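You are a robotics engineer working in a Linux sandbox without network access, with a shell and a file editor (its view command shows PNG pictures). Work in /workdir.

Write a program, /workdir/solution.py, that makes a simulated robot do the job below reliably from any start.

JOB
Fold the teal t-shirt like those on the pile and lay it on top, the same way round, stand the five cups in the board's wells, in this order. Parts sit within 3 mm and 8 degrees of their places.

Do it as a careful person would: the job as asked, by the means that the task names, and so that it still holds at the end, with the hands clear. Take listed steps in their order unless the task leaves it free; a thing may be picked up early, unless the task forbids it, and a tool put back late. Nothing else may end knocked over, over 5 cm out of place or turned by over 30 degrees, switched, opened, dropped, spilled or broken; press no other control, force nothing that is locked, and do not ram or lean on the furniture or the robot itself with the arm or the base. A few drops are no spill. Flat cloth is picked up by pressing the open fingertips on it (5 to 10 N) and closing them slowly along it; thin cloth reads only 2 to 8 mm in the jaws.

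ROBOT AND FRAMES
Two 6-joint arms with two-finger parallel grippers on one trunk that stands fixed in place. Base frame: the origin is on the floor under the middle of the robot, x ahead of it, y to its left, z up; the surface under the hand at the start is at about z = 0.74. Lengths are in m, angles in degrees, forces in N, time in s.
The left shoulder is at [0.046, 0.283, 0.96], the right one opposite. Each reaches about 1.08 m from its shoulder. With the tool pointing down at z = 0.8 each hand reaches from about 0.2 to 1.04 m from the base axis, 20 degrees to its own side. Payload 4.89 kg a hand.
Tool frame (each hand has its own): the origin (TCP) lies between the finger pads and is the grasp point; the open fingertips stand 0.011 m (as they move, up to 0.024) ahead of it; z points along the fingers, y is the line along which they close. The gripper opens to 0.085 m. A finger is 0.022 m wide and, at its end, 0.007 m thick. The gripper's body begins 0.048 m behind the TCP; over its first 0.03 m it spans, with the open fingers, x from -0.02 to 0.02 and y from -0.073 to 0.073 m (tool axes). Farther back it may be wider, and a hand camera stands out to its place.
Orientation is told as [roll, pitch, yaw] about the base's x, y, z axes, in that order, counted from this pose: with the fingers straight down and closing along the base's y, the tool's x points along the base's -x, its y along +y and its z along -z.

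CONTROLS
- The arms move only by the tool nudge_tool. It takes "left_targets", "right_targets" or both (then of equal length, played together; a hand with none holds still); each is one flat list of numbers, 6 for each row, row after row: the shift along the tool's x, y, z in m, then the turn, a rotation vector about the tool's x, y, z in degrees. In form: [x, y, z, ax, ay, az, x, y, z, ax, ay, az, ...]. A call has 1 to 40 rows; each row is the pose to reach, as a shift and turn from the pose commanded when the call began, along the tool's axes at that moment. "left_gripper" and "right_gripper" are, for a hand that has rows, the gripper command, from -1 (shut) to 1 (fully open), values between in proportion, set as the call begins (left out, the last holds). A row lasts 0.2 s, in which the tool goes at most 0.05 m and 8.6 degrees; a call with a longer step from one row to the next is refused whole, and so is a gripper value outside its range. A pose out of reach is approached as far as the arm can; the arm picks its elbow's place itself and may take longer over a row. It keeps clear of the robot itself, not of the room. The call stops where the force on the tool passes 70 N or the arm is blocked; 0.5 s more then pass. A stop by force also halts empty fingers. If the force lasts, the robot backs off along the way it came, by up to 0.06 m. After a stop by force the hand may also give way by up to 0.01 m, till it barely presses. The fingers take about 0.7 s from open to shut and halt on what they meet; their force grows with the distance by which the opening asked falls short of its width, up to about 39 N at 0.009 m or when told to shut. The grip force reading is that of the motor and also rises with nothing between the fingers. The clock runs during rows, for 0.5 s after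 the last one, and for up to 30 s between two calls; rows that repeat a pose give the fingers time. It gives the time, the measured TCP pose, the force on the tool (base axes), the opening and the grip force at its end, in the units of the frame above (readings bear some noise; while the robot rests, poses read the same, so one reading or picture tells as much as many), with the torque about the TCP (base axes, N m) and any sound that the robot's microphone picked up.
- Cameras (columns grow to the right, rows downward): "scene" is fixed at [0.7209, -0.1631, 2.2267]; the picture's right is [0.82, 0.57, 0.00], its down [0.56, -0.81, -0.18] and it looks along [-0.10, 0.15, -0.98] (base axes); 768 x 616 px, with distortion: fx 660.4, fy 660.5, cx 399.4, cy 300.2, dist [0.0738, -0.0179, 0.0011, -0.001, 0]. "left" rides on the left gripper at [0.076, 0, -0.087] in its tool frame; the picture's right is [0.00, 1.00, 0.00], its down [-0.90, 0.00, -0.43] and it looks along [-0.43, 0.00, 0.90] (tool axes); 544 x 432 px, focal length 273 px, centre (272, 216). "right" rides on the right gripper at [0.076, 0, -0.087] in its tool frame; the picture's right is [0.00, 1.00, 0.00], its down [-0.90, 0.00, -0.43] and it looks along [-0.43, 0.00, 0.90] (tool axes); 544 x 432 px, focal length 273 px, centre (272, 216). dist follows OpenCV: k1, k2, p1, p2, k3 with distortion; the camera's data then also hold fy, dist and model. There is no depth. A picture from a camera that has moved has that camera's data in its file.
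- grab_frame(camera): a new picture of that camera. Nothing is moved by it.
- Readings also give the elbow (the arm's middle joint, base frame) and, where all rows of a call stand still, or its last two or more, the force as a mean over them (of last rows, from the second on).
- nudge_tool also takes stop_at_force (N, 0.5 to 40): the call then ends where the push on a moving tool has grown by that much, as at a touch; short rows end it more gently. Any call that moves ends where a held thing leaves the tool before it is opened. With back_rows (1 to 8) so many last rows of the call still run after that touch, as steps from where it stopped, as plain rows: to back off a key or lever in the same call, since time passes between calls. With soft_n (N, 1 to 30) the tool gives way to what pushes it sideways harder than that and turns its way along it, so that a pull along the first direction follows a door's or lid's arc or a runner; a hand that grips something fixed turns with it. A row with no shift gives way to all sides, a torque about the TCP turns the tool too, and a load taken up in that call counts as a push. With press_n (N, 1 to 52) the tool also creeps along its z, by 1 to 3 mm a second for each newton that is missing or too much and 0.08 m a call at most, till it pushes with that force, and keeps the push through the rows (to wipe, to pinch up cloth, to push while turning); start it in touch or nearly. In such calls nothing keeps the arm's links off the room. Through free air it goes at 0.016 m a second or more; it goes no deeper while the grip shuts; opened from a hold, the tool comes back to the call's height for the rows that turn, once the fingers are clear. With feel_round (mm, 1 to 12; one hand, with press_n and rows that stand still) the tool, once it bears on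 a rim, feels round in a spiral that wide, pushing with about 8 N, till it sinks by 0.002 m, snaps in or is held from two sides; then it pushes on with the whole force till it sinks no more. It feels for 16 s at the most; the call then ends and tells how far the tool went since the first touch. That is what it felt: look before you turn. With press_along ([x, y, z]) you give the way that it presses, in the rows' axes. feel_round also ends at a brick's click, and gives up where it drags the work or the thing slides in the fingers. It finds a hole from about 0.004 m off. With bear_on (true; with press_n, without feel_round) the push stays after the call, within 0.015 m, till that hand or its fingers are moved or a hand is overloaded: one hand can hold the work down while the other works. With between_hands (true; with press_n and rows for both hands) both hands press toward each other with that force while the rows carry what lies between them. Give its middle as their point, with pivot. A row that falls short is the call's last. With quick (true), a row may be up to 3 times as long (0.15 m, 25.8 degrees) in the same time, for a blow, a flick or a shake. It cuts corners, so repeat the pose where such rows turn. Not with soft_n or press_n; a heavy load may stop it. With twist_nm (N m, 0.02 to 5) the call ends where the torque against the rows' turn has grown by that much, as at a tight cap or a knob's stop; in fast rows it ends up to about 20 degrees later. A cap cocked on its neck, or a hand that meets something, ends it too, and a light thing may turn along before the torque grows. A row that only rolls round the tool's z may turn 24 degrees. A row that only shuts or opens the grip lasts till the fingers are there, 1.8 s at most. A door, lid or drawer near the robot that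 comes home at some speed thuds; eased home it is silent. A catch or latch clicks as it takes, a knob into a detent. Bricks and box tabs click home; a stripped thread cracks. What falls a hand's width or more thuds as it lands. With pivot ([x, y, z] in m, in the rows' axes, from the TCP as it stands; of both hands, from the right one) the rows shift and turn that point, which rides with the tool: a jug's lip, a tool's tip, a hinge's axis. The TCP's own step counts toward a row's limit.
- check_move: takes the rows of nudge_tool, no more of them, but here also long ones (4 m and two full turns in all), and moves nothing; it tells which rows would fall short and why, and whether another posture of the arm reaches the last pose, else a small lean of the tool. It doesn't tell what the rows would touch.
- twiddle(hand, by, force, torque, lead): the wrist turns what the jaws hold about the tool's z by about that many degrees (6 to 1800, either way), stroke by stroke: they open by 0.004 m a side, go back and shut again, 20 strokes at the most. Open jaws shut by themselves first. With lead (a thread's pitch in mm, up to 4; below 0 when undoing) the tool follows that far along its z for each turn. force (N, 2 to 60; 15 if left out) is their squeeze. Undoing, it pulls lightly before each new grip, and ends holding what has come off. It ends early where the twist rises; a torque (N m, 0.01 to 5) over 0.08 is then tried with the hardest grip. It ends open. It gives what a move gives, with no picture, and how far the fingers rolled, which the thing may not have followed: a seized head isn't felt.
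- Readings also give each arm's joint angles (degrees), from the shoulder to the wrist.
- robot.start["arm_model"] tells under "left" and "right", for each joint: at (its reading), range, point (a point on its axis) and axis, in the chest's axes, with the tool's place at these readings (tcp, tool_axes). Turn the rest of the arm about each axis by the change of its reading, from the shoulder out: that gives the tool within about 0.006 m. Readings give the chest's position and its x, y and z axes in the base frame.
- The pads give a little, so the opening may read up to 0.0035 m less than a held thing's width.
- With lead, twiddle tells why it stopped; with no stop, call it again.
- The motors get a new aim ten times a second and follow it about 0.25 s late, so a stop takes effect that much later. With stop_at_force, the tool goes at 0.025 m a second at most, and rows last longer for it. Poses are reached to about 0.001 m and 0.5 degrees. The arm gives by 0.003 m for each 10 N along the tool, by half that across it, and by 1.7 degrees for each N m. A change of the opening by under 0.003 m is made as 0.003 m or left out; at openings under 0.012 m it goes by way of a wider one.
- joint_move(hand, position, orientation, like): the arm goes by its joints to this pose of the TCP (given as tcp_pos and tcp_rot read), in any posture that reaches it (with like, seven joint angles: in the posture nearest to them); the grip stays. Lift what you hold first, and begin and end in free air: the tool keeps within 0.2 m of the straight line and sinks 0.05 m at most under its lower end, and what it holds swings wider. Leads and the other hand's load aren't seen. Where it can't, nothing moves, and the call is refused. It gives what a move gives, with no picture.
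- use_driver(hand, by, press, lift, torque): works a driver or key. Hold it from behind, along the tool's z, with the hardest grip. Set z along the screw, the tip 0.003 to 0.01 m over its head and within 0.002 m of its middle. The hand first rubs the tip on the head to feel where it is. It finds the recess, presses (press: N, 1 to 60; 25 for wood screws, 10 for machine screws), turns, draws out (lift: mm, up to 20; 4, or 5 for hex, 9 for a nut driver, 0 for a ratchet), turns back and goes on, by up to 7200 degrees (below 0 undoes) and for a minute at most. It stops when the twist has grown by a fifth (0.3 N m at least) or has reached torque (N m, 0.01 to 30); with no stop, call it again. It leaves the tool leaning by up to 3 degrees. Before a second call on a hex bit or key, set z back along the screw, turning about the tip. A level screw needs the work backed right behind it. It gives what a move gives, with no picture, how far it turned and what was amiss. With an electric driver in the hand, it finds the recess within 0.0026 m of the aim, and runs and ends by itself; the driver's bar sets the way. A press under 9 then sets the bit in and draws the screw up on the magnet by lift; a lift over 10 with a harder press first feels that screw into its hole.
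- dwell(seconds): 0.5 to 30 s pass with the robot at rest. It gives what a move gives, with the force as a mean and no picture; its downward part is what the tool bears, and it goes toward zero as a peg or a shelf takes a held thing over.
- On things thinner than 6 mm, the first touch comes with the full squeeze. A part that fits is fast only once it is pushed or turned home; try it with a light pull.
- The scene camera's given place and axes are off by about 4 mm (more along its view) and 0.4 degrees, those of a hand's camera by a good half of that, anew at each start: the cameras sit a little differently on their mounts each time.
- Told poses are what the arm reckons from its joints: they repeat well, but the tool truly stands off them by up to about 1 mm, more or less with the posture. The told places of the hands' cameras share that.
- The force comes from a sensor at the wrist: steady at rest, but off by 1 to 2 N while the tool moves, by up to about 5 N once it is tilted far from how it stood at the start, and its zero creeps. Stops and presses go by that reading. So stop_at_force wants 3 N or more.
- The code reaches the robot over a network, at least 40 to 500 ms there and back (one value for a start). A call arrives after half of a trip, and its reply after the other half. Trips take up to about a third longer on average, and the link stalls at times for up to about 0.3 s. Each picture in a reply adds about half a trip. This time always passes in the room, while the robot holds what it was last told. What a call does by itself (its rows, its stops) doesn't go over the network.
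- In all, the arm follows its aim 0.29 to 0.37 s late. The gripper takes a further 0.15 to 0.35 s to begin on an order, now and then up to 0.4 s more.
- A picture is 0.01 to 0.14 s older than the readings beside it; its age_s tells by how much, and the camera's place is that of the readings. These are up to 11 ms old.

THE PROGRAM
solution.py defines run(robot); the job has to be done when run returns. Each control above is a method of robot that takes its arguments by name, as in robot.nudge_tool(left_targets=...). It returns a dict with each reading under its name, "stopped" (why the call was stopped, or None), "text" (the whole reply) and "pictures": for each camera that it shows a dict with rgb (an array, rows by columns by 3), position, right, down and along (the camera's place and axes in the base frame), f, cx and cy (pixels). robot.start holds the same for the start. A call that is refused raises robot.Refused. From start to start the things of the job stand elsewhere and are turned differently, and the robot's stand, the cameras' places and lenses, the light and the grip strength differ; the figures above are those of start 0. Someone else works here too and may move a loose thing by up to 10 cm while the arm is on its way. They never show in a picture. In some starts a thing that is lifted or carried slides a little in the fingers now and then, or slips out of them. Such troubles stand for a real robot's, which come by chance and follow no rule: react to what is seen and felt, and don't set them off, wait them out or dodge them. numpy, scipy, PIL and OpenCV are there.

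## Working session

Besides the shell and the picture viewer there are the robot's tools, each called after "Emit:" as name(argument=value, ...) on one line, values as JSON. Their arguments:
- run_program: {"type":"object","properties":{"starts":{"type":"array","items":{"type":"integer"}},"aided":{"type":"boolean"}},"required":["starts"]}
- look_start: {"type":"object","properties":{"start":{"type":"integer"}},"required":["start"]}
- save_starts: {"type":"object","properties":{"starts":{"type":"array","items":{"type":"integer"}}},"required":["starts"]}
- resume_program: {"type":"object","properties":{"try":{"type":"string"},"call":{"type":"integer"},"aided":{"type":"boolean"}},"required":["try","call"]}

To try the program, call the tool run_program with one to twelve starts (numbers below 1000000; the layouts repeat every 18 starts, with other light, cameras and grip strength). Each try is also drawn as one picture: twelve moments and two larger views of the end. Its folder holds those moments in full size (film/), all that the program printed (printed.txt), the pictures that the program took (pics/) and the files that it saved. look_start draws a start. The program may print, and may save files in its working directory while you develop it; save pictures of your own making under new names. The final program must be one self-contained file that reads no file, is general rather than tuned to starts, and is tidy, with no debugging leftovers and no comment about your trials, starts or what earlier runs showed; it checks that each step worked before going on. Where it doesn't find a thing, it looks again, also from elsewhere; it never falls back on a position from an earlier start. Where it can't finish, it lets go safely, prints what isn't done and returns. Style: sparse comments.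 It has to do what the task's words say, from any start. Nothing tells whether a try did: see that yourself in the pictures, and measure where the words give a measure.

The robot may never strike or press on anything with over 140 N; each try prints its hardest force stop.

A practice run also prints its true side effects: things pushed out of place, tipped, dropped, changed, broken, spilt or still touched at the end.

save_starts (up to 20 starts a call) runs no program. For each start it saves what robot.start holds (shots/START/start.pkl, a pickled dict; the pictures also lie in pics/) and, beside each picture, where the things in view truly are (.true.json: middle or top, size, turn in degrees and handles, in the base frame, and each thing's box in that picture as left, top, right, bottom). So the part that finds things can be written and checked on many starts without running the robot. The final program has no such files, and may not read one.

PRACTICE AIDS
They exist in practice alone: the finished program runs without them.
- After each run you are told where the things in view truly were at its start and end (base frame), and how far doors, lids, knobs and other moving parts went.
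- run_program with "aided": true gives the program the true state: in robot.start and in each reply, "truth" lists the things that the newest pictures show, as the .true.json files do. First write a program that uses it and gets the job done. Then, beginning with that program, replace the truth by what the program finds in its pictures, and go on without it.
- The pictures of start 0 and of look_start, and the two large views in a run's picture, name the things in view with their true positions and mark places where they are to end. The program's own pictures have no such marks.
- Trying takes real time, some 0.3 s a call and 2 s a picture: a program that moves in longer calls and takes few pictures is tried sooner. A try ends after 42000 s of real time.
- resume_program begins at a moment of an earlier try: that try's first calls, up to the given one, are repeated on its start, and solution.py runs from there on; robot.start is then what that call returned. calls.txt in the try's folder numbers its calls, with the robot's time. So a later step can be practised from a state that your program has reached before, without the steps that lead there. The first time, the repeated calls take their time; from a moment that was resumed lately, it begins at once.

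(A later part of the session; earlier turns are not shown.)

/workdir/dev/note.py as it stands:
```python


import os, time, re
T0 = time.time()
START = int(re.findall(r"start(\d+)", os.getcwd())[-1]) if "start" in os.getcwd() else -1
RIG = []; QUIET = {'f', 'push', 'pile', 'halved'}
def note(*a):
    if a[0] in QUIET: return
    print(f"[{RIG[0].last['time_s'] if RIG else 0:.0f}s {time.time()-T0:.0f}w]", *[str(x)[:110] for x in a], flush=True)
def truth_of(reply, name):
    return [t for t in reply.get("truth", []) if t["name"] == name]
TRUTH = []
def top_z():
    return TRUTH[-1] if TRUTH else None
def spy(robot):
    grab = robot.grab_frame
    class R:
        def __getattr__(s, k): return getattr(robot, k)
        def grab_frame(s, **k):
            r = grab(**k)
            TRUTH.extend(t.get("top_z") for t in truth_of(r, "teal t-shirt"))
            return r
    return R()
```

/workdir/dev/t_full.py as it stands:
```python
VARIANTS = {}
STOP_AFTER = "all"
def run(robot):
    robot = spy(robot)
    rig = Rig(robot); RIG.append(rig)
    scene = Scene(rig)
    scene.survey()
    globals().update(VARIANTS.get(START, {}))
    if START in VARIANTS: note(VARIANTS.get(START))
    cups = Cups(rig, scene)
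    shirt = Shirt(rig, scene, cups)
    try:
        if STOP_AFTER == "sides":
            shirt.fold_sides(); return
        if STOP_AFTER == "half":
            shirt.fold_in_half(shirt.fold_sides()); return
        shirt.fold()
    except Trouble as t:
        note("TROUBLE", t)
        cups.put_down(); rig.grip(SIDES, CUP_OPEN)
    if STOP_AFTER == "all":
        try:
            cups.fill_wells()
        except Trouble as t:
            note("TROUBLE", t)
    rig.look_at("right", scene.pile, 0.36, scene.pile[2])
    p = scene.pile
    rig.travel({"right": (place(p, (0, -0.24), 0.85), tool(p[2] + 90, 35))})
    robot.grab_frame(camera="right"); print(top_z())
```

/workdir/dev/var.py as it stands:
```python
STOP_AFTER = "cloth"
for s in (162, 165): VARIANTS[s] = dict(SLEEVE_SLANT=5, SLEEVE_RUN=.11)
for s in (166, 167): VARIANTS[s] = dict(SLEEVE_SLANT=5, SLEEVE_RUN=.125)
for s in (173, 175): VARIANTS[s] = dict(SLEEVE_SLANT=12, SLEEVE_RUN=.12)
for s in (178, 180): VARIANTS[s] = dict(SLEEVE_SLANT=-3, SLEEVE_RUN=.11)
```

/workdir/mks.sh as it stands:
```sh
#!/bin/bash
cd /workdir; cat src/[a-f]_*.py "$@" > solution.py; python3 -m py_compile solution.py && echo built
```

Emit:
run_program(starts=[162,165,166,167,173,175,178,180], aided=true)

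```text
start 162: the program crashed; ended at 5 s after 9 calls; force stops 0; side effects: none; picture: runs/030_start162/film.png
truly, at the start (base frame, m): teal t-shirt middle [0.734, 0.05, 0.742], its own corners (two of the hem, then the upper outer ends) [[0.966, 0.216, 0.742], [0.965, -0.117, 0.742], [0.619, -0.203, 0.743], [0.619, 0.302, 0.743]], the middle of its top edge [0.531, 0.05, 0.742], 100% lying open; prize board middle [0.689, 0.433, 0.75], turned -73.0 degrees; prize cup middle [0.635, -0.308, 0.771], turned -105.0 degrees; prize cup middle [0.553, -0.217, 0.771], turned 48.0 degrees; prize cup middle [0.674, -0.387, 0.771], turned 13.0 degrees; prize cup middle [0.52, -0.391, 0.771], turned -89.0 degrees; prize cup middle [0.644, -0.486, 0.771], turned -74.0 degrees; folded teal t-shirt middle [0.87, -0.241, 0.771], turned -78.0 degrees
truly, at the end (base frame, m): teal t-shirt middle [0.734, 0.05, 0.742], its own corners (two of the hem, then the upper outer ends) [[0.966, 0.216, 0.742], [0.965, -0.117, 0.742], [0.619, -0.203, 0.743], [0.619, 0.302, 0.743]], the middle of its top edge [0.531, 0.05, 0.742], 100% lying open; prize board middle [0.689, 0.433, 0.75], turned -73.0 degrees; prize cup middle [0.635, -0.308, 0.771], turned -105.0 degrees; prize cup middle [0.553, -0.217, 0.771], turned 48.0 degrees; prize cup middle [0.674, -0.387, 0.771], turned 13.0 degrees; prize cup middle [0.52, -0.391, 0.771], turned -89.0 degrees; prize cup middle [0.644, -0.486, 0.771], turned -74.0 degrees; folded teal t-shirt middle [0.87, -0.241, 0.771], turned -78.0 degrees; folded teal t-shirt middle [0.866, -0.248, 0.75], turned -80.0 degrees
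Traceback (most recent call last):
  File "solution.py", line 1278, in run
    if START in VARIANTS: note(VARIANTS.get(START))
                          ~~~~^^^^^^^^^^^^^^^^^^^^^
  File "solution.py", line 1254, in note
    if a[0] in QUIET: return
       ^^^^^^^^^^^^^
TypeError: unhashable type: 'dict'

start 165: the program crashed; ended at 6 s after 9 calls; force stops 0; side effects: none; picture: runs/030_start165/film.png
truly, at the start (base frame, m): teal t-shirt middle [0.734, 0.05, 0.742], its own corners (two of the hem, then the upper outer ends) [[0.966, 0.216, 0.742], [0.965, -0.117, 0.742], [0.619, -0.203, 0.743], [0.619, 0.302, 0.743]], the middle of its top edge [0.531, 0.05, 0.742], 100% lying open; prize board middle [0.67, 0.46, 0.75], turned -150.0 degrees; prize cup middle [0.523, -0.281, 0.771], turned -171.0 degrees; prize cup middle [0.642, -0.251, 0.771], turned -22.0 degrees; prize cup middle [0.58, -0.388, 0.771], turned 98.0 degrees; prize cup middle [0.588, -0.26, 0.771], turned -173.0 degrees; prize cup middle [0.615, -0.503, 0.771], turned 32.0 degrees; folded teal t-shirt middle [0.817, -0.274, 0.771], turned -89.0 degrees; folded teal t-shirt middle [0.812, -0.28, 0.75], turned -92.0 degrees
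truly, at the end (base frame, m): teal t-shirt middle [0.734, 0.05, 0.742], its own corners (two of the hem, then the upper outer ends) [[0.966, 0.216, 0.742], [0.965, -0.117, 0.742], [0.619, -0.203, 0.743], [0.619, 0.302, 0.743]], the middle of its top edge [0.531, 0.05, 0.742], 100% lying open; prize board middle [0.67, 0.46, 0.75], turned -150.0 degrees; prize cup middle [0.523, -0.281, 0.771], turned -171.0 degrees; prize cup middle [0.642, -0.251, 0.771], turned -22.0 degrees; prize cup middle [0.58, -0.388, 0.771], turned 98.0 degrees; prize cup middle [0.588, -0.26, 0.771], turned -173.0 degrees; prize cup middle [0.615, -0.503, 0.771], turned 32.0 degrees; folded teal t-shirt middle [0.817, -0.274, 0.771], turned -89.0 degrees; folded teal t-shirt middle [0.812, -0.28, 0.75], turned -92.0 degrees
Traceback (most recent call last):
  File "solution.py", line 1278, in run
    if START in VARIANTS: note(VARIANTS.get(START))
                          ~~~~^^^^^^^^^^^^^^^^^^^^^
  File "solution.py", line 1254, in note
    if a[0] in QUIET: return
       ^^^^^^^^^^^^^
TypeError: unhashable type: 'dict'

start 166: the program crashed; ended at 9 s after 9 calls; force stops 0; side effects: none; picture: runs/030_start166/film.png
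truly, at the start (base frame, m): teal t-shirt middle [0.684, 0.15, 0.742], its own corners (two of the hem, then the upper outer ends) [[0.916, 0.316, 0.742], [0.915, -0.017, 0.742], [0.569, -0.103, 0.743], [0.569, 0.402, 0.743]], the middle of its top edge [0.481, 0.15, 0.742], 100% lying open; prize board middle [0.753, 0.46, 0.75], turned -82.0 degrees; prize cup middle [0.516, -0.112, 0.771], turned -128.0 degrees; prize cup middle [0.579, -0.151, 0.771], turned -104.0 degrees; prize cup middle [0.476, -0.253, 0.771], turned 55.0 degrees; prize cup middle [0.527, -0.358, 0.771], turned -125.0 degrees; prize cup middle [0.468, -0.182, 0.771], turned 82.0 degrees; folded teal t-shirt middle [0.803, -0.157, 0.771], turned -90.0 degrees; folded teal t-shirt middle [0.797, -0.163, 0.75], turned -93.0 degrees
truly, at the end (base frame, m): teal t-shirt middle [0.684, 0.15, 0.742], its own corners (two of the hem, then the upper outer ends) [[0.916, 0.316, 0.742], [0.915, -0.017, 0.742], [0.569, -0.103, 0.743], [0.569, 0.402, 0.743]], the middle of its top edge [0.481, 0.15, 0.742], 100% lying open; prize board middle [0.753, 0.46, 0.75], turned -82.0 degrees; prize cup middle [0.516, -0.112, 0.771], turned -128.0 degrees; prize cup middle [0.579, -0.151, 0.771], turned -104.0 degrees; prize cup middle [0.476, -0.253, 0.771], turned 55.0 degrees; prize cup middle [0.527, -0.358, 0.771], turned -125.0 degrees; prize cup middle [0.468, -0.182, 0.771], turned 82.0 degrees; folded teal t-shirt middle [0.803, -0.157, 0.771], turned -90.0 degrees; folded teal t-shirt middle [0.797, -0.163, 0.75], turned -93.0 degrees
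Traceback (most recent call last):
  File "solution.py", line 1278, in run
    if START in VARIANTS: note(VARIANTS.get(START))
                          ~~~~^^^^^^^^^^^^^^^^^^^^^
  File "solution.py", line 1254, in note
    if a[0] in QUIET: return
       ^^^^^^^^^^^^^
TypeError: unhashable type: 'dict'

start 167: the program crashed; ended at 9 s after 9 calls; force stops 0; side effects: none; picture: runs/030_start167/film.png
truly, at the start (base frame, m): teal t-shirt middle [0.684, 0.05, 0.742], its own corners (two of the hem, then the upper outer ends) [[0.916, 0.216, 0.742], [0.915, -0.117, 0.742], [0.569, -0.203, 0.743], [0.569, 0.302, 0.743]], the middle of its top edge [0.481, 0.05, 0.742], 100% lying open; prize board middle [0.749, 0.432, 0.75], turned -172.0 degrees; prize cup middle [0.672, -0.459, 0.771], turned -148.0 degrees; prize cup middle [0.494, -0.184, 0.771], turned -74.0 degrees; prize cup middle [0.643, -0.239, 0.771], turned 59.0 degrees; prize cup middle [0.578, -0.373, 0.771], turned -13.0 degrees; prize cup middle [0.55, -0.438, 0.771], turned 40.0 degrees; folded teal t-shirt middle [0.822, -0.303, 0.771], turned -98.0 degrees; folded teal t-shirt middle [0.815, -0.308, 0.75], turned -100.0 degrees
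truly, at the end (base frame, m): teal t-shirt middle [0.684, 0.05, 0.742], its own corners (two of the hem, then the upper outer ends) [[0.916, 0.216, 0.742], [0.915, -0.117, 0.742], [0.569, -0.203, 0.743], [0.569, 0.302, 0.743]], the middle of its top edge [0.481, 0.05, 0.742], 100% lying open; prize board middle [0.749, 0.432, 0.75], turned -172.0 degrees; prize cup middle [0.672, -0.459, 0.771], turned -148.0 degrees; prize cup middle [0.494, -0.184, 0.771], turned -74.0 degrees; prize cup middle [0.643, -0.239, 0.771], turned 59.0 degrees; prize cup middle [0.578, -0.373, 0.771], turned -13.0 degrees; prize cup middle [0.55, -0.438, 0.771], turned 40.0 degrees; folded teal t-shirt middle [0.822, -0.303, 0.771], turned -98.0 degrees; folded teal t-shirt middle [0.815, -0.308, 0.75], turned -100.0 degrees
Traceback (most recent call last):
  File "solution.py", line 1278, in run
    if START in VARIANTS: note(VARIANTS.get(START))
                          ~~~~^^^^^^^^^^^^^^^^^^^^^
  File "solution.py", line 1254, in note
    if a[0] in QUIET: return
       ^^^^^^^^^^^^^
TypeError: unhashable type: 'dict'

start 173: the program crashed; ended at 9 s after 9 calls; force stops 0; side effects: none; picture: runs/030_start173/film.png
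truly, at the start (base frame, m): teal t-shirt middle [0.784, 0.15, 0.742], its own corners (two of the hem, then the upper outer ends) [[1.016, 0.316, 0.742], [1.015, -0.017, 0.742], [0.669, -0.103, 0.743], [0.669, 0.402, 0.743]], the middle of its top edge [0.581, 0.15, 0.742], 100% lying open; prize board middle [0.865, 0.461, 0.75], turned -93.0 degrees; prize cup middle [0.612, -0.347, 0.771], turned 14.0 degrees; prize cup middle [0.659, -0.251, 0.771], turned 86.0 degrees; prize cup middle [0.623, -0.085, 0.771], turned -12.0 degrees; prize cup middle [0.671, -0.383, 0.771], turned -135.0 degrees; prize cup middle [0.568, -0.124, 0.771], turned -5.0 degrees; folded teal t-shirt middle [0.823, -0.224, 0.771], turned -90.0 degrees; folded teal t-shirt middle [0.818, -0.23, 0.75], turned -93.0 degrees
truly, at the end (base frame, m): teal t-shirt middle [0.784, 0.15, 0.742], its own corners (two of the hem, then the upper outer ends) [[1.016, 0.316, 0.742], [1.015, -0.017, 0.742], [0.669, -0.103, 0.743], [0.669, 0.402, 0.743]], the middle of its top edge [0.581, 0.15, 0.742], 100% lying open; prize board middle [0.865, 0.461, 0.75], turned -93.0 degrees; prize cup middle [0.612, -0.347, 0.771], turned 14.0 degrees; prize cup middle [0.659, -0.251, 0.771], turned 86.0 degrees; prize cup middle [0.623, -0.085, 0.771], turned -12.0 degrees; prize cup middle [0.671, -0.383, 0.771], turned -135.0 degrees; prize cup middle [0.568, -0.124, 0.771], turned -5.0 degrees; folded teal t-shirt middle [0.823, -0.224, 0.771], turned -90.0 degrees; folded teal t-shirt middle [0.818, -0.23, 0.75], turned -93.0 degrees
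Traceback (most recent call last):
  File "solution.py", line 1278, in run
    if START in VARIANTS: note(VARIANTS.get(START))
                          ~~~~^^^^^^^^^^^^^^^^^^^^^
  File "solution.py", line 1254, in note
    if a[0] in QUIET: return
       ^^^^^^^^^^^^^
TypeError: unhashable type: 'dict'

start 175: the program crashed; ended at 6 s after 9 calls; force stops 0; side effects: none; picture: runs/030_start175/film.png
truly, at the start (base frame, m): teal t-shirt middle [0.734, 0.1, 0.742], its own corners (two of the hem, then the upper outer ends) [[0.966, 0.266, 0.742], [0.965, -0.067, 0.742], [0.619, -0.153, 0.743], [0.619, 0.352, 0.743]], the middle of its top edge [0.531, 0.1, 0.742], 100% lying open; prize board middle [0.792, 0.492, 0.75], turned -137.0 degrees; prize cup middle [0.549, -0.14, 0.771], turned 135.0 degrees; prize cup middle [0.624, -0.285, 0.771], turned -11.0 degrees; prize cup middle [0.563, -0.453, 0.771], turned 107.0 degrees; prize cup middle [0.513, -0.382, 0.771], turned -13.0 degrees; prize cup middle [0.531, -0.299, 0.771], turned -127.0 degrees; folded teal t-shirt middle [0.806, -0.279, 0.771], turned -64.0 degrees; folded teal t-shirt middle [0.803, -0.287, 0.75], turned -67.0 degrees
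truly, at the end (base frame, m): teal t-shirt middle [0.734, 0.1, 0.742], its own corners (two of the hem, then the upper outer ends) [[0.966, 0.266, 0.742], [0.965, -0.067, 0.742], [0.619, -0.153, 0.743], [0.619, 0.352, 0.743]], the middle of its top edge [0.531, 0.1, 0.742], 100% lying open; prize board middle [0.792, 0.492, 0.75], turned -137.0 degrees; prize cup middle [0.549, -0.14, 0.771], turned 135.0 degrees; prize cup middle [0.624, -0.285, 0.771], turned -11.0 degrees; prize cup middle [0.563, -0.453, 0.771], turned 107.0 degrees; prize cup middle [0.513, -0.382, 0.771], turned -13.0 degrees; prize cup middle [0.531, -0.299, 0.771], turned -127.0 degrees; folded teal t-shirt middle [0.806, -0.279, 0.771], turned -64.0 degrees; folded teal t-shirt middle [0.803, -0.287, 0.75], turned -67.0 degrees
Traceback (most recent call last):
  File "solution.py", line 1278, in run
    if START in VARIANTS: note(VARIANTS.get(START))
                          ~~~~^^^^^^^^^^^^^^^^^^^^^
  File "solution.py", line 1254, in note
    if a[0] in QUIET: return
       ^^^^^^^^^^^^^
TypeError: unhashable type: 'dict'

start 178: the program crashed; ended at 8 s after 9 calls; force stops 0; side effects: none; picture: runs/030_start178/film.png
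truly, at the start (base frame, m): teal t-shirt middle [0.734, 0.0, 0.742], its own corners (two of the hem, then the upper outer ends) [[0.966, 0.166, 0.742], [0.965, -0.167, 0.742], [0.619, -0.253, 0.743], [0.619, 0.252, 0.743]], the middle of its top edge [0.531, 0.0, 0.742], 100% lying open; prize board middle [0.732, 0.436, 0.75], turned 20.0 degrees; prize cup middle [0.708, -0.485, 0.771], turned -41.0 degrees; prize cup middle [0.52, -0.38, 0.771], turned 165.0 degrees; prize cup middle [0.525, -0.31, 0.771], turned 110.0 degrees; prize cup middle [0.574, -0.416, 0.771], turned 143.0 degrees; prize cup middle [0.654, -0.303, 0.771], turned 30.0 degrees; folded teal t-shirt middle [0.847, -0.281, 0.771], turned -86.0 degrees; folded teal t-shirt middle [0.842, -0.288, 0.75], turned -88.0 degrees
truly, at the end (base frame, m): teal t-shirt middle [0.734, 0.0, 0.742], its own corners (two of the hem, then the upper outer ends) [[0.966, 0.166, 0.742], [0.965, -0.167, 0.742], [0.619, -0.253, 0.743], [0.619, 0.252, 0.743]], the middle of its top edge [0.531, 0.0, 0.742], 100% lying open; prize board middle [0.732, 0.436, 0.75], turned 20.0 degrees; prize cup middle [0.708, -0.485, 0.771], turned -41.0 degrees; prize cup middle [0.52, -0.38, 0.771], turned 165.0 degrees; prize cup middle [0.525, -0.31, 0.771], turned 110.0 degrees; prize cup middle [0.574, -0.416, 0.771], turned 143.0 degrees; prize cup middle [0.654, -0.303, 0.771], turned 30.0 degrees; folded teal t-shirt middle [0.847, -0.281, 0.771], turned -86.0 degrees; folded teal t-shirt middle [0.842, -0.288, 0.75], turned -88.0 degrees
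Traceback (most recent call last):
  File "solution.py", line 1278, in run
    if START in VARIANTS: note(VARIANTS.get(START))
                          ~~~~^^^^^^^^^^^^^^^^^^^^^
  File "solution.py", line 1254, in note
    if a[0] in QUIET: return
       ^^^^^^^^^^^^^
TypeError: unhashable type: 'dict'

start 180: the program crashed; ended at 6 s after 9 calls; force stops 0; side effects: none; picture: runs/030_start180/film.png
truly, at the start (base frame, m): teal t-shirt middle [0.734, 0.05, 0.742], its own corners (two of the hem, then the upper outer ends) [[0.966, 0.216, 0.742], [0.965, -0.117, 0.742], [0.619, -0.203, 0.743], [0.619, 0.302, 0.743]], the middle of its top edge [0.531, 0.05, 0.742], 100% lying open; prize board middle [0.689, 0.433, 0.75], turned -73.0 degrees; prize cup middle [0.635, -0.308, 0.771], turned -105.0 degrees; prize cup middle [0.553, -0.217, 0.771], turned 48.0 degrees; prize cup middle [0.674, -0.387, 0.771], turned 13.0 degrees; prize cup middle [0.52, -0.391, 0.771], turned -89.0 degrees; prize cup middle [0.644, -0.486, 0.771], turned -74.0 degrees; folded teal t-shirt middle [0.87, -0.241, 0.771], turned -78.0 degrees; folded teal t-shirt middle [0.866, -0.248, 0.75], turned -80.0 degrees
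truly, at the end (base frame, m): teal t-shirt middle [0.734, 0.05, 0.742], its own corners (two of the hem, then the upper outer ends) [[0.966, 0.216, 0.742], [0.965, -0.117, 0.742], [0.619, -0.203, 0.743], [0.619, 0.302, 0.743]], the middle of its top edge [0.531, 0.05, 0.742], 100% lying open; prize board middle [0.689, 0.433, 0.75], turned -73.0 degrees; prize cup middle [0.635, -0.308, 0.771], turned -105.0 degrees; prize cup middle [0.553, -0.217, 0.771], turned 48.0 degrees; prize cup middle [0.674, -0.387, 0.771], turned 13.0 degrees; prize cup middle [0.52, -0.391, 0.771], turned -89.0 degrees; prize cup middle [0.644, -0.486, 0.771], turned -74.0 degrees; folded teal t-shirt middle [0.87, -0.241, 0.771], turned -78.0 degrees; folded teal t-shirt middle [0.866, -0.248, 0.75], turned -80.0 degrees
Traceback (most recent call last):
  File "solution.py", line 1278, in run
    if START in VARIANTS: note(VARIANTS.get(START))
                          ~~~~^^^^^^^^^^^^^^^^^^^^^
  File "solution.py", line 1254, in note
    if a[0] in QUIET: return
       ^^^^^^^^^^^^^
TypeError: unhashable type: 'dict'
```

```bash
cd /workdir && H=300 N=3 python3 rep.py v/r30a.jpg runs/030_start{162,165,166,167} && H=300 N=3 python3 rep.py v/r30b.jpg runs/030_start{173,175,178,180}
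```

```text
Traceback (most recent call last):
  File "/workdir/rep.py", line 16, in <module>
    while len(ims)<N: ims.append(ims[0]*0)
                                 ~~~^^^
IndexError: list index out of range
```

```bash
cd /workdir && sed -i 's/if a\[0\] in QUIET/if str(a[0]) in QUIET/' dev/note.py && ./mks.sh dev/note.py dev/t_full.py dev/var.py && python3 -m pyflakes solution.py 2>/dev/null | head
```

```text
built
```

Emit:
run_program(starts=[162,165,166,167,173,175,178,180], aided=true)

```text
start 162: the program ran to its end; ended at 185 s after 117 calls; force stops 0; side effects: none; picture: runs/031_start162/film.png
truly, at the start (base frame, m): teal t-shirt middle [0.734, 0.05, 0.742], its own corners (two of the hem, then the upper outer ends) [[0.966, 0.216, 0.742], [0.965, -0.117, 0.742], [0.619, -0.203, 0.743], [0.619, 0.302, 0.743]], the middle of its top edge [0.531, 0.05, 0.742], 100% lying open; prize board middle [0.689, 0.433, 0.75], turned -73.0 degrees; prize cup middle [0.635, -0.308, 0.771], turned -105.0 degrees; prize cup middle [0.553, -0.217, 0.771], turned 48.0 degrees; prize cup middle [0.674, -0.387, 0.771], turned 13.0 degrees; prize cup middle [0.52, -0.391, 0.771], turned -89.0 degrees; prize cup middle [0.644, -0.486, 0.771], turned -74.0 degrees; folded teal t-shirt middle [0.87, -0.241, 0.771], turned -78.0 degrees
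truly, at the end (base frame, m): teal t-shirt middle [0.848, -0.245, 0.796], its own corners (two of the hem, then the upper outer ends) [[0.924, -0.187, 0.792], [0.928, -0.279, 0.799], [0.862, -0.232, 0.809], [0.904, -0.185, 0.808]], the middle of its top edge [0.955, -0.228, 0.783], 29% lying open; prize board middle [0.689, 0.433, 0.75], turned -73.0 degrees; prize cup middle [0.635, -0.308, 0.771], turned -105.0 degrees; prize cup middle [0.553, -0.217, 0.771], turned 48.0 degrees; prize cup middle [0.639, -0.39, 0.771], turned 12.0 degrees; prize cup middle [0.52, -0.391, 0.771], turned -89.0 degrees; prize cup middle [0.644, -0.486, 0.771], turned -74.0 degrees; folded teal t-shirt middle [0.87, -0.241, 0.771], turned -78.0 degrees; folded teal t-shirt middle [0.866, -0.248, 0.75], turned -80.0 degrees
[5s 9w] {'SLEEVE_SLANT': 5, 'SLEEVE_RUN': 0.11}
[99s 909w] strip [ 0.528  0.074 -1.511] 0.438 0.19 0.78
[125s 1228w] strip [ 0.689  0.068 -1.184] 0.224 0.198 0.779
[152s 1251w] package [ 0.688  0.069 -1.235] 0.224 0.196
[173s 1605w] laid [0.0069, 0.0073] None
0.82

start 165: the program ran to its end; ended at 166 s after 101 calls; force stops 0; side effects: none; picture: runs/031_start165/film.png
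truly, at the start (base frame, m): teal t-shirt middle [0.734, 0.05, 0.742], its own corners (two of the hem, then the upper outer ends) [[0.966, 0.216, 0.742], [0.965, -0.117, 0.742], [0.619, -0.203, 0.743], [0.619, 0.302, 0.743]], the middle of its top edge [0.531, 0.05, 0.742], 100% lying open; prize board middle [0.67, 0.46, 0.75], turned -150.0 degrees; prize cup middle [0.523, -0.281, 0.771], turned -171.0 degrees; prize cup middle [0.642, -0.251, 0.771], turned -22.0 degrees; prize cup middle [0.58, -0.388, 0.771], turned 98.0 degrees; prize cup middle [0.588, -0.26, 0.771], turned -173.0 degrees; prize cup middle [0.615, -0.503, 0.771], turned 32.0 degrees; folded teal t-shirt middle [0.817, -0.274, 0.771], turned -89.0 degrees; folded teal t-shirt middle [0.812, -0.28, 0.75], turned -92.0 degrees
truly, at the end (base frame, m): teal t-shirt middle [0.798, -0.276, 0.796], its own corners (two of the hem, then the upper outer ends) [[0.883, -0.265, 0.792], [0.853, -0.305, 0.789], [0.814, -0.314, 0.806], [0.827, -0.283, 0.797]], the middle of its top edge [0.904, -0.274, 0.783], 27% lying open; prize board middle [0.67, 0.46, 0.75], turned -150.0 degrees; prize cup middle [0.523, -0.281, 0.771], turned -171.0 degrees; prize cup middle [0.642, -0.251, 0.771], turned -22.0 degrees; prize cup middle [0.58, -0.388, 0.771], turned 98.0 degrees; prize cup middle [0.588, -0.26, 0.771], turned -173.0 degrees; prize cup middle [0.615, -0.503, 0.771], turned 32.0 degrees; folded teal t-shirt middle [0.817, -0.274, 0.771], turned -89.0 degrees; folded teal t-shirt middle [0.812, -0.28, 0.75], turned -92.0 degrees
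[5s 11w] {'SLEEVE_SLANT': 5, 'SLEEVE_RUN': 0.11}
[103s 946w] strip [ 0.529  0.058 -0.237] 0.436 0.164 0.776
[131s 1317w] strip [0.692 0.051 2.129] 0.224 0.176 0.784
[137s 1322w] package [0.69  0.051 1.826] 0.222 0.175
[155s 1623w] laid [0.0072, 0.0064] None
0.82

start 166: the program ran to its end; ended at 185 s after 102 calls; force stops 0; side effects: none; picture: runs/031_start166/film.png
truly, at the start (base frame, m): teal t-shirt middle [0.684, 0.15, 0.742], its own corners (two of the hem, then the upper outer ends) [[0.916, 0.316, 0.742], [0.915, -0.017, 0.742], [0.569, -0.103, 0.743], [0.569, 0.402, 0.743]], the middle of its top edge [0.481, 0.15, 0.742], 100% lying open; prize board middle [0.753, 0.46, 0.75], turned -82.0 degrees; prize cup middle [0.516, -0.112, 0.771], turned -128.0 degrees; prize cup middle [0.579, -0.151, 0.771], turned -104.0 degrees; prize cup middle [0.476, -0.253, 0.771], turned 55.0 degrees; prize cup middle [0.527, -0.358, 0.771], turned -125.0 degrees; prize cup middle [0.468, -0.182, 0.771], turned 82.0 degrees; folded teal t-shirt middle [0.803, -0.157, 0.771], turned -90.0 degrees; folded teal t-shirt middle [0.797, -0.163, 0.75], turned -93.0 degrees
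truly, at the end (base frame, m): teal t-shirt middle [0.785, -0.157, 0.796], its own corners (two of the hem, then the upper outer ends) [[0.874, -0.154, 0.797], [0.849, -0.21, 0.801], [0.815, -0.207, 0.813], [0.816, -0.113, 0.805]], the middle of its top edge [0.892, -0.163, 0.783], 26% lying open; prize board middle [0.753, 0.46, 0.75], turned -82.0 degrees; prize cup middle [0.516, -0.112, 0.771], turned -128.0 degrees; prize cup middle [0.579, -0.151, 0.771], turned -104.0 degrees; prize cup middle [0.476, -0.253, 0.771], turned 55.0 degrees; prize cup middle [0.527, -0.358, 0.771], turned -125.0 degrees; prize cup middle [0.468, -0.182, 0.771], turned 82.0 degrees; folded teal t-shirt middle [0.803, -0.157, 0.771], turned -90.0 degrees; folded teal t-shirt middle [0.797, -0.163, 0.75], turned -93.0 degrees
[8s 11w] {'SLEEVE_SLANT': 5, 'SLEEVE_RUN': 0.125}
[110s 912w] strip [ 0.475  0.146 -0.21 ] 0.438 0.162 0.768
[139s 1266w] strip [0.686 0.139 1.77 ] 0.231 0.164 0.777
[145s 1272w] package [0.686 0.139 2.084] 0.229 0.164
[172s 1697w] laid [0.0056, 0.0067] None
0.819

start 167: the program ran to its end; ended at 209 s after 116 calls; force stops 0; side effects: none; picture: runs/031_start167/film.png
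truly, at the start (base frame, m): teal t-shirt middle [0.684, 0.05, 0.742], its own corners (two of the hem, then the upper outer ends) [[0.916, 0.216, 0.742], [0.915, -0.117, 0.742], [0.569, -0.203, 0.743], [0.569, 0.302, 0.743]], the middle of its top edge [0.481, 0.05, 0.742], 100% lying open; prize board middle [0.749, 0.432, 0.75], turned -172.0 degrees; prize cup middle [0.672, -0.459, 0.771], turned -148.0 degrees; prize cup middle [0.494, -0.184, 0.771], turned -74.0 degrees; prize cup middle [0.643, -0.239, 0.771], turned 59.0 degrees; prize cup middle [0.578, -0.373, 0.771], turned -13.0 degrees; prize cup middle [0.55, -0.438, 0.771], turned 40.0 degrees; folded teal t-shirt middle [0.822, -0.303, 0.771], turned -98.0 degrees; folded teal t-shirt middle [0.815, -0.308, 0.75], turned -100.0 degrees
truly, at the end (base frame, m): teal t-shirt middle [0.821, -0.301, 0.793], its own corners (two of the hem, then the upper outer ends) [[0.865, -0.283, 0.79], [0.862, -0.332, 0.795], [0.909, -0.358, 0.799], [0.88, -0.286, 0.783]], the middle of its top edge [0.944, -0.302, 0.769], 33% lying open; prize board middle [0.749, 0.432, 0.75], turned -172.0 degrees; prize cup middle [0.672, -0.459, 0.771], turned -148.0 degrees; prize cup middle [0.494, -0.184, 0.771], turned -74.0 degrees; prize cup middle [0.643, -0.239, 0.771], turned 59.0 degrees; prize cup middle [0.578, -0.373, 0.771], turned -13.0 degrees; prize cup middle [0.55, -0.438, 0.771], turned 40.0 degrees; folded teal t-shirt middle [0.822, -0.303, 0.771], turned -98.0 degrees; folded teal t-shirt middle [0.815, -0.308, 0.75], turned -100.0 degrees
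[8s 11w] {'SLEEVE_SLANT': 5, 'SLEEVE_RUN': 0.125}
[115s 1006w] strip [0.475 0.054 1.276] 0.434 0.187 0.774
[129s 1108w] MISSED [0.0, 0.0035] [8.7, 7.8]
[136s 1170w] strip [0.534 0.058 1.212] 0.358 0.188 0.773
[164s 1562w] strip [ 0.722  0.065 -2.461] 0.192 0.194 0.815
[170s 1567w] package [ 0.721  0.065 -3.811] 0.19 0.194
[196s 1890w] laid [0.0061, 0.0035] None
0.815

start 173: the program ran to its end; ended at 265 s after 138 calls; force stops 0; side effects: none; picture: runs/031_start173/film.png
truly, at the start (base frame, m): teal t-shirt middle [0.784, 0.15, 0.742], its own corners (two of the hem, then the upper outer ends) [[1.016, 0.316, 0.742], [1.015, -0.017, 0.742], [0.669, -0.103, 0.743], [0.669, 0.402, 0.743]], the middle of its top edge [0.581, 0.15, 0.742], 100% lying open; prize board middle [0.865, 0.461, 0.75], turned -93.0 degrees; prize cup middle [0.612, -0.347, 0.771], turned 14.0 degrees; prize cup middle [0.659, -0.251, 0.771], turned 86.0 degrees; prize cup middle [0.623, -0.085, 0.771], turned -12.0 degrees; prize cup middle [0.671, -0.383, 0.771], turned -135.0 degrees; prize cup middle [0.568, -0.124, 0.771], turned -5.0 degrees; folded teal t-shirt middle [0.823, -0.224, 0.771], turned -90.0 degrees; folded teal t-shirt middle [0.818, -0.23, 0.75], turned -93.0 degrees
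truly, at the end (base frame, m): teal t-shirt middle [0.803, -0.224, 0.795], its own corners (two of the hem, then the upper outer ends) [[0.87, -0.19, 0.79], [0.857, -0.277, 0.794], [0.809, -0.258, 0.812], [0.822, -0.192, 0.81]], the middle of its top edge [0.918, -0.226, 0.783], 30% lying open; prize board middle [0.865, 0.461, 0.75], turned -93.0 degrees; prize cup middle [0.612, -0.347, 0.771], turned 14.0 degrees; prize cup middle [0.659, -0.251, 0.771], turned 86.0 degrees; prize cup middle [0.61, -0.195, 0.771], turned -11.0 degrees; prize cup middle [0.671, -0.383, 0.771], turned -135.0 degrees; prize cup middle [0.568, -0.124, 0.771], turned -5.0 degrees; folded teal t-shirt middle [0.823, -0.224, 0.771], turned -90.0 degrees; folded teal t-shirt middle [0.818, -0.23, 0.75], turned -93.0 degrees
[8s 14w] {'SLEEVE_SLANT': 12, 'SLEEVE_RUN': 0.12}
[165s 1243w] strip [ 0.527  0.147 -0.055] 0.438 0.188 0.774
[193s 1541w] strip [ 0.697  0.149 -0.958] 0.233 0.195 0.778
[225s 1571w] package [ 0.696  0.149 -1.061] 0.232 0.195
[250s 1906w] laid [0.0072, 0.0067] None
0.816

start 175: the program ran to its end; ended at 177 s after 115 calls; force stops 0; side effects: none; picture: runs/031_start175/film.png
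truly, at the start (base frame, m): teal t-shirt middle [0.734, 0.1, 0.742], its own corners (two of the hem, then the upper outer ends) [[0.966, 0.266, 0.742], [0.965, -0.067, 0.742], [0.619, -0.153, 0.743], [0.619, 0.352, 0.743]], the middle of its top edge [0.531, 0.1, 0.742], 100% lying open; prize board middle [0.792, 0.492, 0.75], turned -137.0 degrees; prize cup middle [0.549, -0.14, 0.771], turned 135.0 degrees; prize cup middle [0.624, -0.285, 0.771], turned -11.0 degrees; prize cup middle [0.563, -0.453, 0.771], turned 107.0 degrees; prize cup middle [0.513, -0.382, 0.771], turned -13.0 degrees; prize cup middle [0.531, -0.299, 0.771], turned -127.0 degrees; folded teal t-shirt middle [0.806, -0.279, 0.771], turned -64.0 degrees; folded teal t-shirt middle [0.803, -0.287, 0.75], turned -67.0 degrees
truly, at the end (base frame, m): teal t-shirt middle [0.798, -0.285, 0.795], its own corners (two of the hem, then the upper outer ends) [[0.872, -0.26, 0.799], [0.858, -0.277, 0.793], [0.821, -0.304, 0.805], [0.803, -0.236, 0.799]], the middle of its top edge [0.905, -0.241, 0.783], 29% lying open; prize board middle [0.792, 0.492, 0.75], turned -137.0 degrees; prize cup middle [0.549, -0.14, 0.771], turned 135.0 degrees; prize cup middle [0.624, -0.344, 0.771], turned -12.0 degrees; prize cup middle [0.563, -0.453, 0.771], turned 107.0 degrees; prize cup middle [0.513, -0.382, 0.771], turned -13.0 degrees; prize cup middle [0.531, -0.299, 0.771], turned -127.0 degrees; folded teal t-shirt middle [0.806, -0.279, 0.771], turned -64.0 degrees; folded teal t-shirt middle [0.803, -0.286, 0.75], turned -67.0 degrees
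[5s 11w] {'SLEEVE_SLANT': 12, 'SLEEVE_RUN': 0.12}
[94s 860w] strip [ 0.526  0.109 -1.05 ] 0.438 0.163 0.776
[121s 1227w] strip [0.69  0.092 3.469] 0.233 0.185 0.78
[147s 1251w] package [0.688 0.093 3.049] 0.233 0.184
[166s 1580w] laid [0.0058, 0.007] None
0.816

start 178: the program ran to its end; ended at 200 s after 115 calls; force stops 0; side effects: none; picture: runs/031_start178/film.png
truly, at the start (base frame, m): teal t-shirt middle [0.734, 0.0, 0.742], its own corners (two of the hem, then the upper outer ends) [[0.966, 0.166, 0.742], [0.965, -0.167, 0.742], [0.619, -0.253, 0.743], [0.619, 0.252, 0.743]], the middle of its top edge [0.531, 0.0, 0.742], 100% lying open; prize board middle [0.732, 0.436, 0.75], turned 20.0 degrees; prize cup middle [0.708, -0.485, 0.771], turned -41.0 degrees; prize cup middle [0.52, -0.38, 0.771], turned 165.0 degrees; prize cup middle [0.525, -0.31, 0.771], turned 110.0 degrees; prize cup middle [0.574, -0.416, 0.771], turned 143.0 degrees; prize cup middle [0.654, -0.303, 0.771], turned 30.0 degrees; folded teal t-shirt middle [0.847, -0.281, 0.771], turned -86.0 degrees; folded teal t-shirt middle [0.842, -0.288, 0.75], turned -88.0 degrees
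truly, at the end (base frame, m): teal t-shirt middle [0.85, -0.288, 0.795], its own corners (two of the hem, then the upper outer ends) [[0.882, -0.267, 0.793], [0.875, -0.301, 0.792], [0.932, -0.347, 0.8], [0.941, -0.268, 0.785]], the middle of its top edge [0.972, -0.297, 0.769], 29% lying open; prize board middle [0.732, 0.436, 0.75], turned 20.0 degrees; prize cup middle [0.708, -0.485, 0.771], turned -41.0 degrees; prize cup middle [0.52, -0.38, 0.771], turned 165.0 degrees; prize cup middle [0.525, -0.31, 0.771], turned 110.0 degrees; prize cup middle [0.574, -0.416, 0.771], turned 143.0 degrees; prize cup middle [0.654, -0.303, 0.771], turned 30.0 degrees; folded teal t-shirt middle [0.847, -0.281, 0.771], turned -86.0 degrees; folded teal t-shirt middle [0.842, -0.288, 0.75], turned -88.0 degrees
[7s 13w] {'SLEEVE_SLANT': -3, 'SLEEVE_RUN': 0.11}
[112s 1035w] strip [0.531 0.014 2.781] 0.434 0.175 0.764
[128s 1181w] MISSED [0.0, 0.0019] [7.0, 7.0]
[133s 1221w] strip [0.593 0.018 1.985] 0.36 0.171 0.763
[158s 1595w] strip [7.40e-01 6.00e-03 8.24e+00] 0.191 0.169 0.793
[164s 1600w] package [7.3600e-01 4.0000e-03 1.1865e+01] 0.192 0.176
[187s 1901w] laid [0.0048, 0.0067] None
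0.819

start 180: the program ran to its end; ended at 177 s after 114 calls; force stops 0; side effects: none; picture: runs/031_start180/film.png
truly, at the start (base frame, m): teal t-shirt middle [0.734, 0.05, 0.742], its own corners (two of the hem, then the upper outer ends) [[0.966, 0.216, 0.742], [0.965, -0.117, 0.742], [0.619, -0.203, 0.743], [0.619, 0.302, 0.743]], the middle of its top edge [0.531, 0.05, 0.742], 100% lying open; prize board middle [0.689, 0.433, 0.75], turned -73.0 degrees; prize cup middle [0.635, -0.308, 0.771], turned -105.0 degrees; prize cup middle [0.553, -0.217, 0.771], turned 48.0 degrees; prize cup middle [0.674, -0.387, 0.771], turned 13.0 degrees; prize cup middle [0.52, -0.391, 0.771], turned -89.0 degrees; prize cup middle [0.644, -0.486, 0.771], turned -74.0 degrees; folded teal t-shirt middle [0.87, -0.241, 0.771], turned -78.0 degrees; folded teal t-shirt middle [0.866, -0.248, 0.75], turned -80.0 degrees
truly, at the end (base frame, m): teal t-shirt middle [0.848, -0.246, 0.794], its own corners (two of the hem, then the upper outer ends) [[0.925, -0.212, 0.792], [0.935, -0.237, 0.792], [0.898, -0.289, 0.797], [0.896, -0.181, 0.806]], the middle of its top edge [0.955, -0.226, 0.783], 30% lying open; prize board middle [0.689, 0.433, 0.75], turned -73.0 degrees; prize cup middle [0.635, -0.308, 0.771], turned -105.0 degrees; prize cup middle [0.553, -0.217, 0.771], turned 48.0 degrees; prize cup middle [0.655, -0.406, 0.771], turned 15.0 degrees; prize cup middle [0.52, -0.391, 0.771], turned -89.0 degrees; prize cup middle [0.644, -0.486, 0.771], turned -74.0 degrees; folded teal t-shirt middle [0.87, -0.241, 0.771], turned -78.0 degrees; folded teal t-shirt middle [0.866, -0.248, 0.75], turned -80.0 degrees
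[6s 13w] {'SLEEVE_SLANT': -3, 'SLEEVE_RUN': 0.11}
[97s 959w] strip [0.531 0.053 1.804] 0.431 0.183 0.767
[122s 1247w] strip [0.693 0.063 0.068] 0.216 0.2 0.782
[148s 1272w] package [ 0.692  0.062 -0.252] 0.216 0.202
[167s 1565w] laid [0.0069, 0.006] None
0.815
```

```bash
cd /workdir && H=300 N=3 python3 rep.py v/r31a.jpg runs/031_start{162,165,166,167} && H=300 N=3 python3 rep.py v/r31b.jpg runs/031_start{173,175,178,180}
```

```text
(no output)
```

```bash
cd /workdir && ls && wc -l src/*.py
```

```text
__pycache__
arms.py
dev
ed.py
keep
lay.py
mk.sh
mks.sh
mont.py
off.py
pics
rep.py
rep2.py
runs
shots
solution.py
src
start0
t1.py
t10.py
t11.py
t12.py
t13.py
t14.py
t15.py
t16.py
t17.py
t18.py
t19.py
t2.py
t20.py
t3.py
t4.py
t5.py
t6.py
t7.py
t8.py
t9.py
top.py
tv.py
v
   84 src/a_geom.py
  279 src/b_view.py
  161 src/c_rig.py
  133 src/d_scene.py
  256 src/e_cups.py
  333 src/f_cloth.py
   20 src/g_main.py
 1266 total
```

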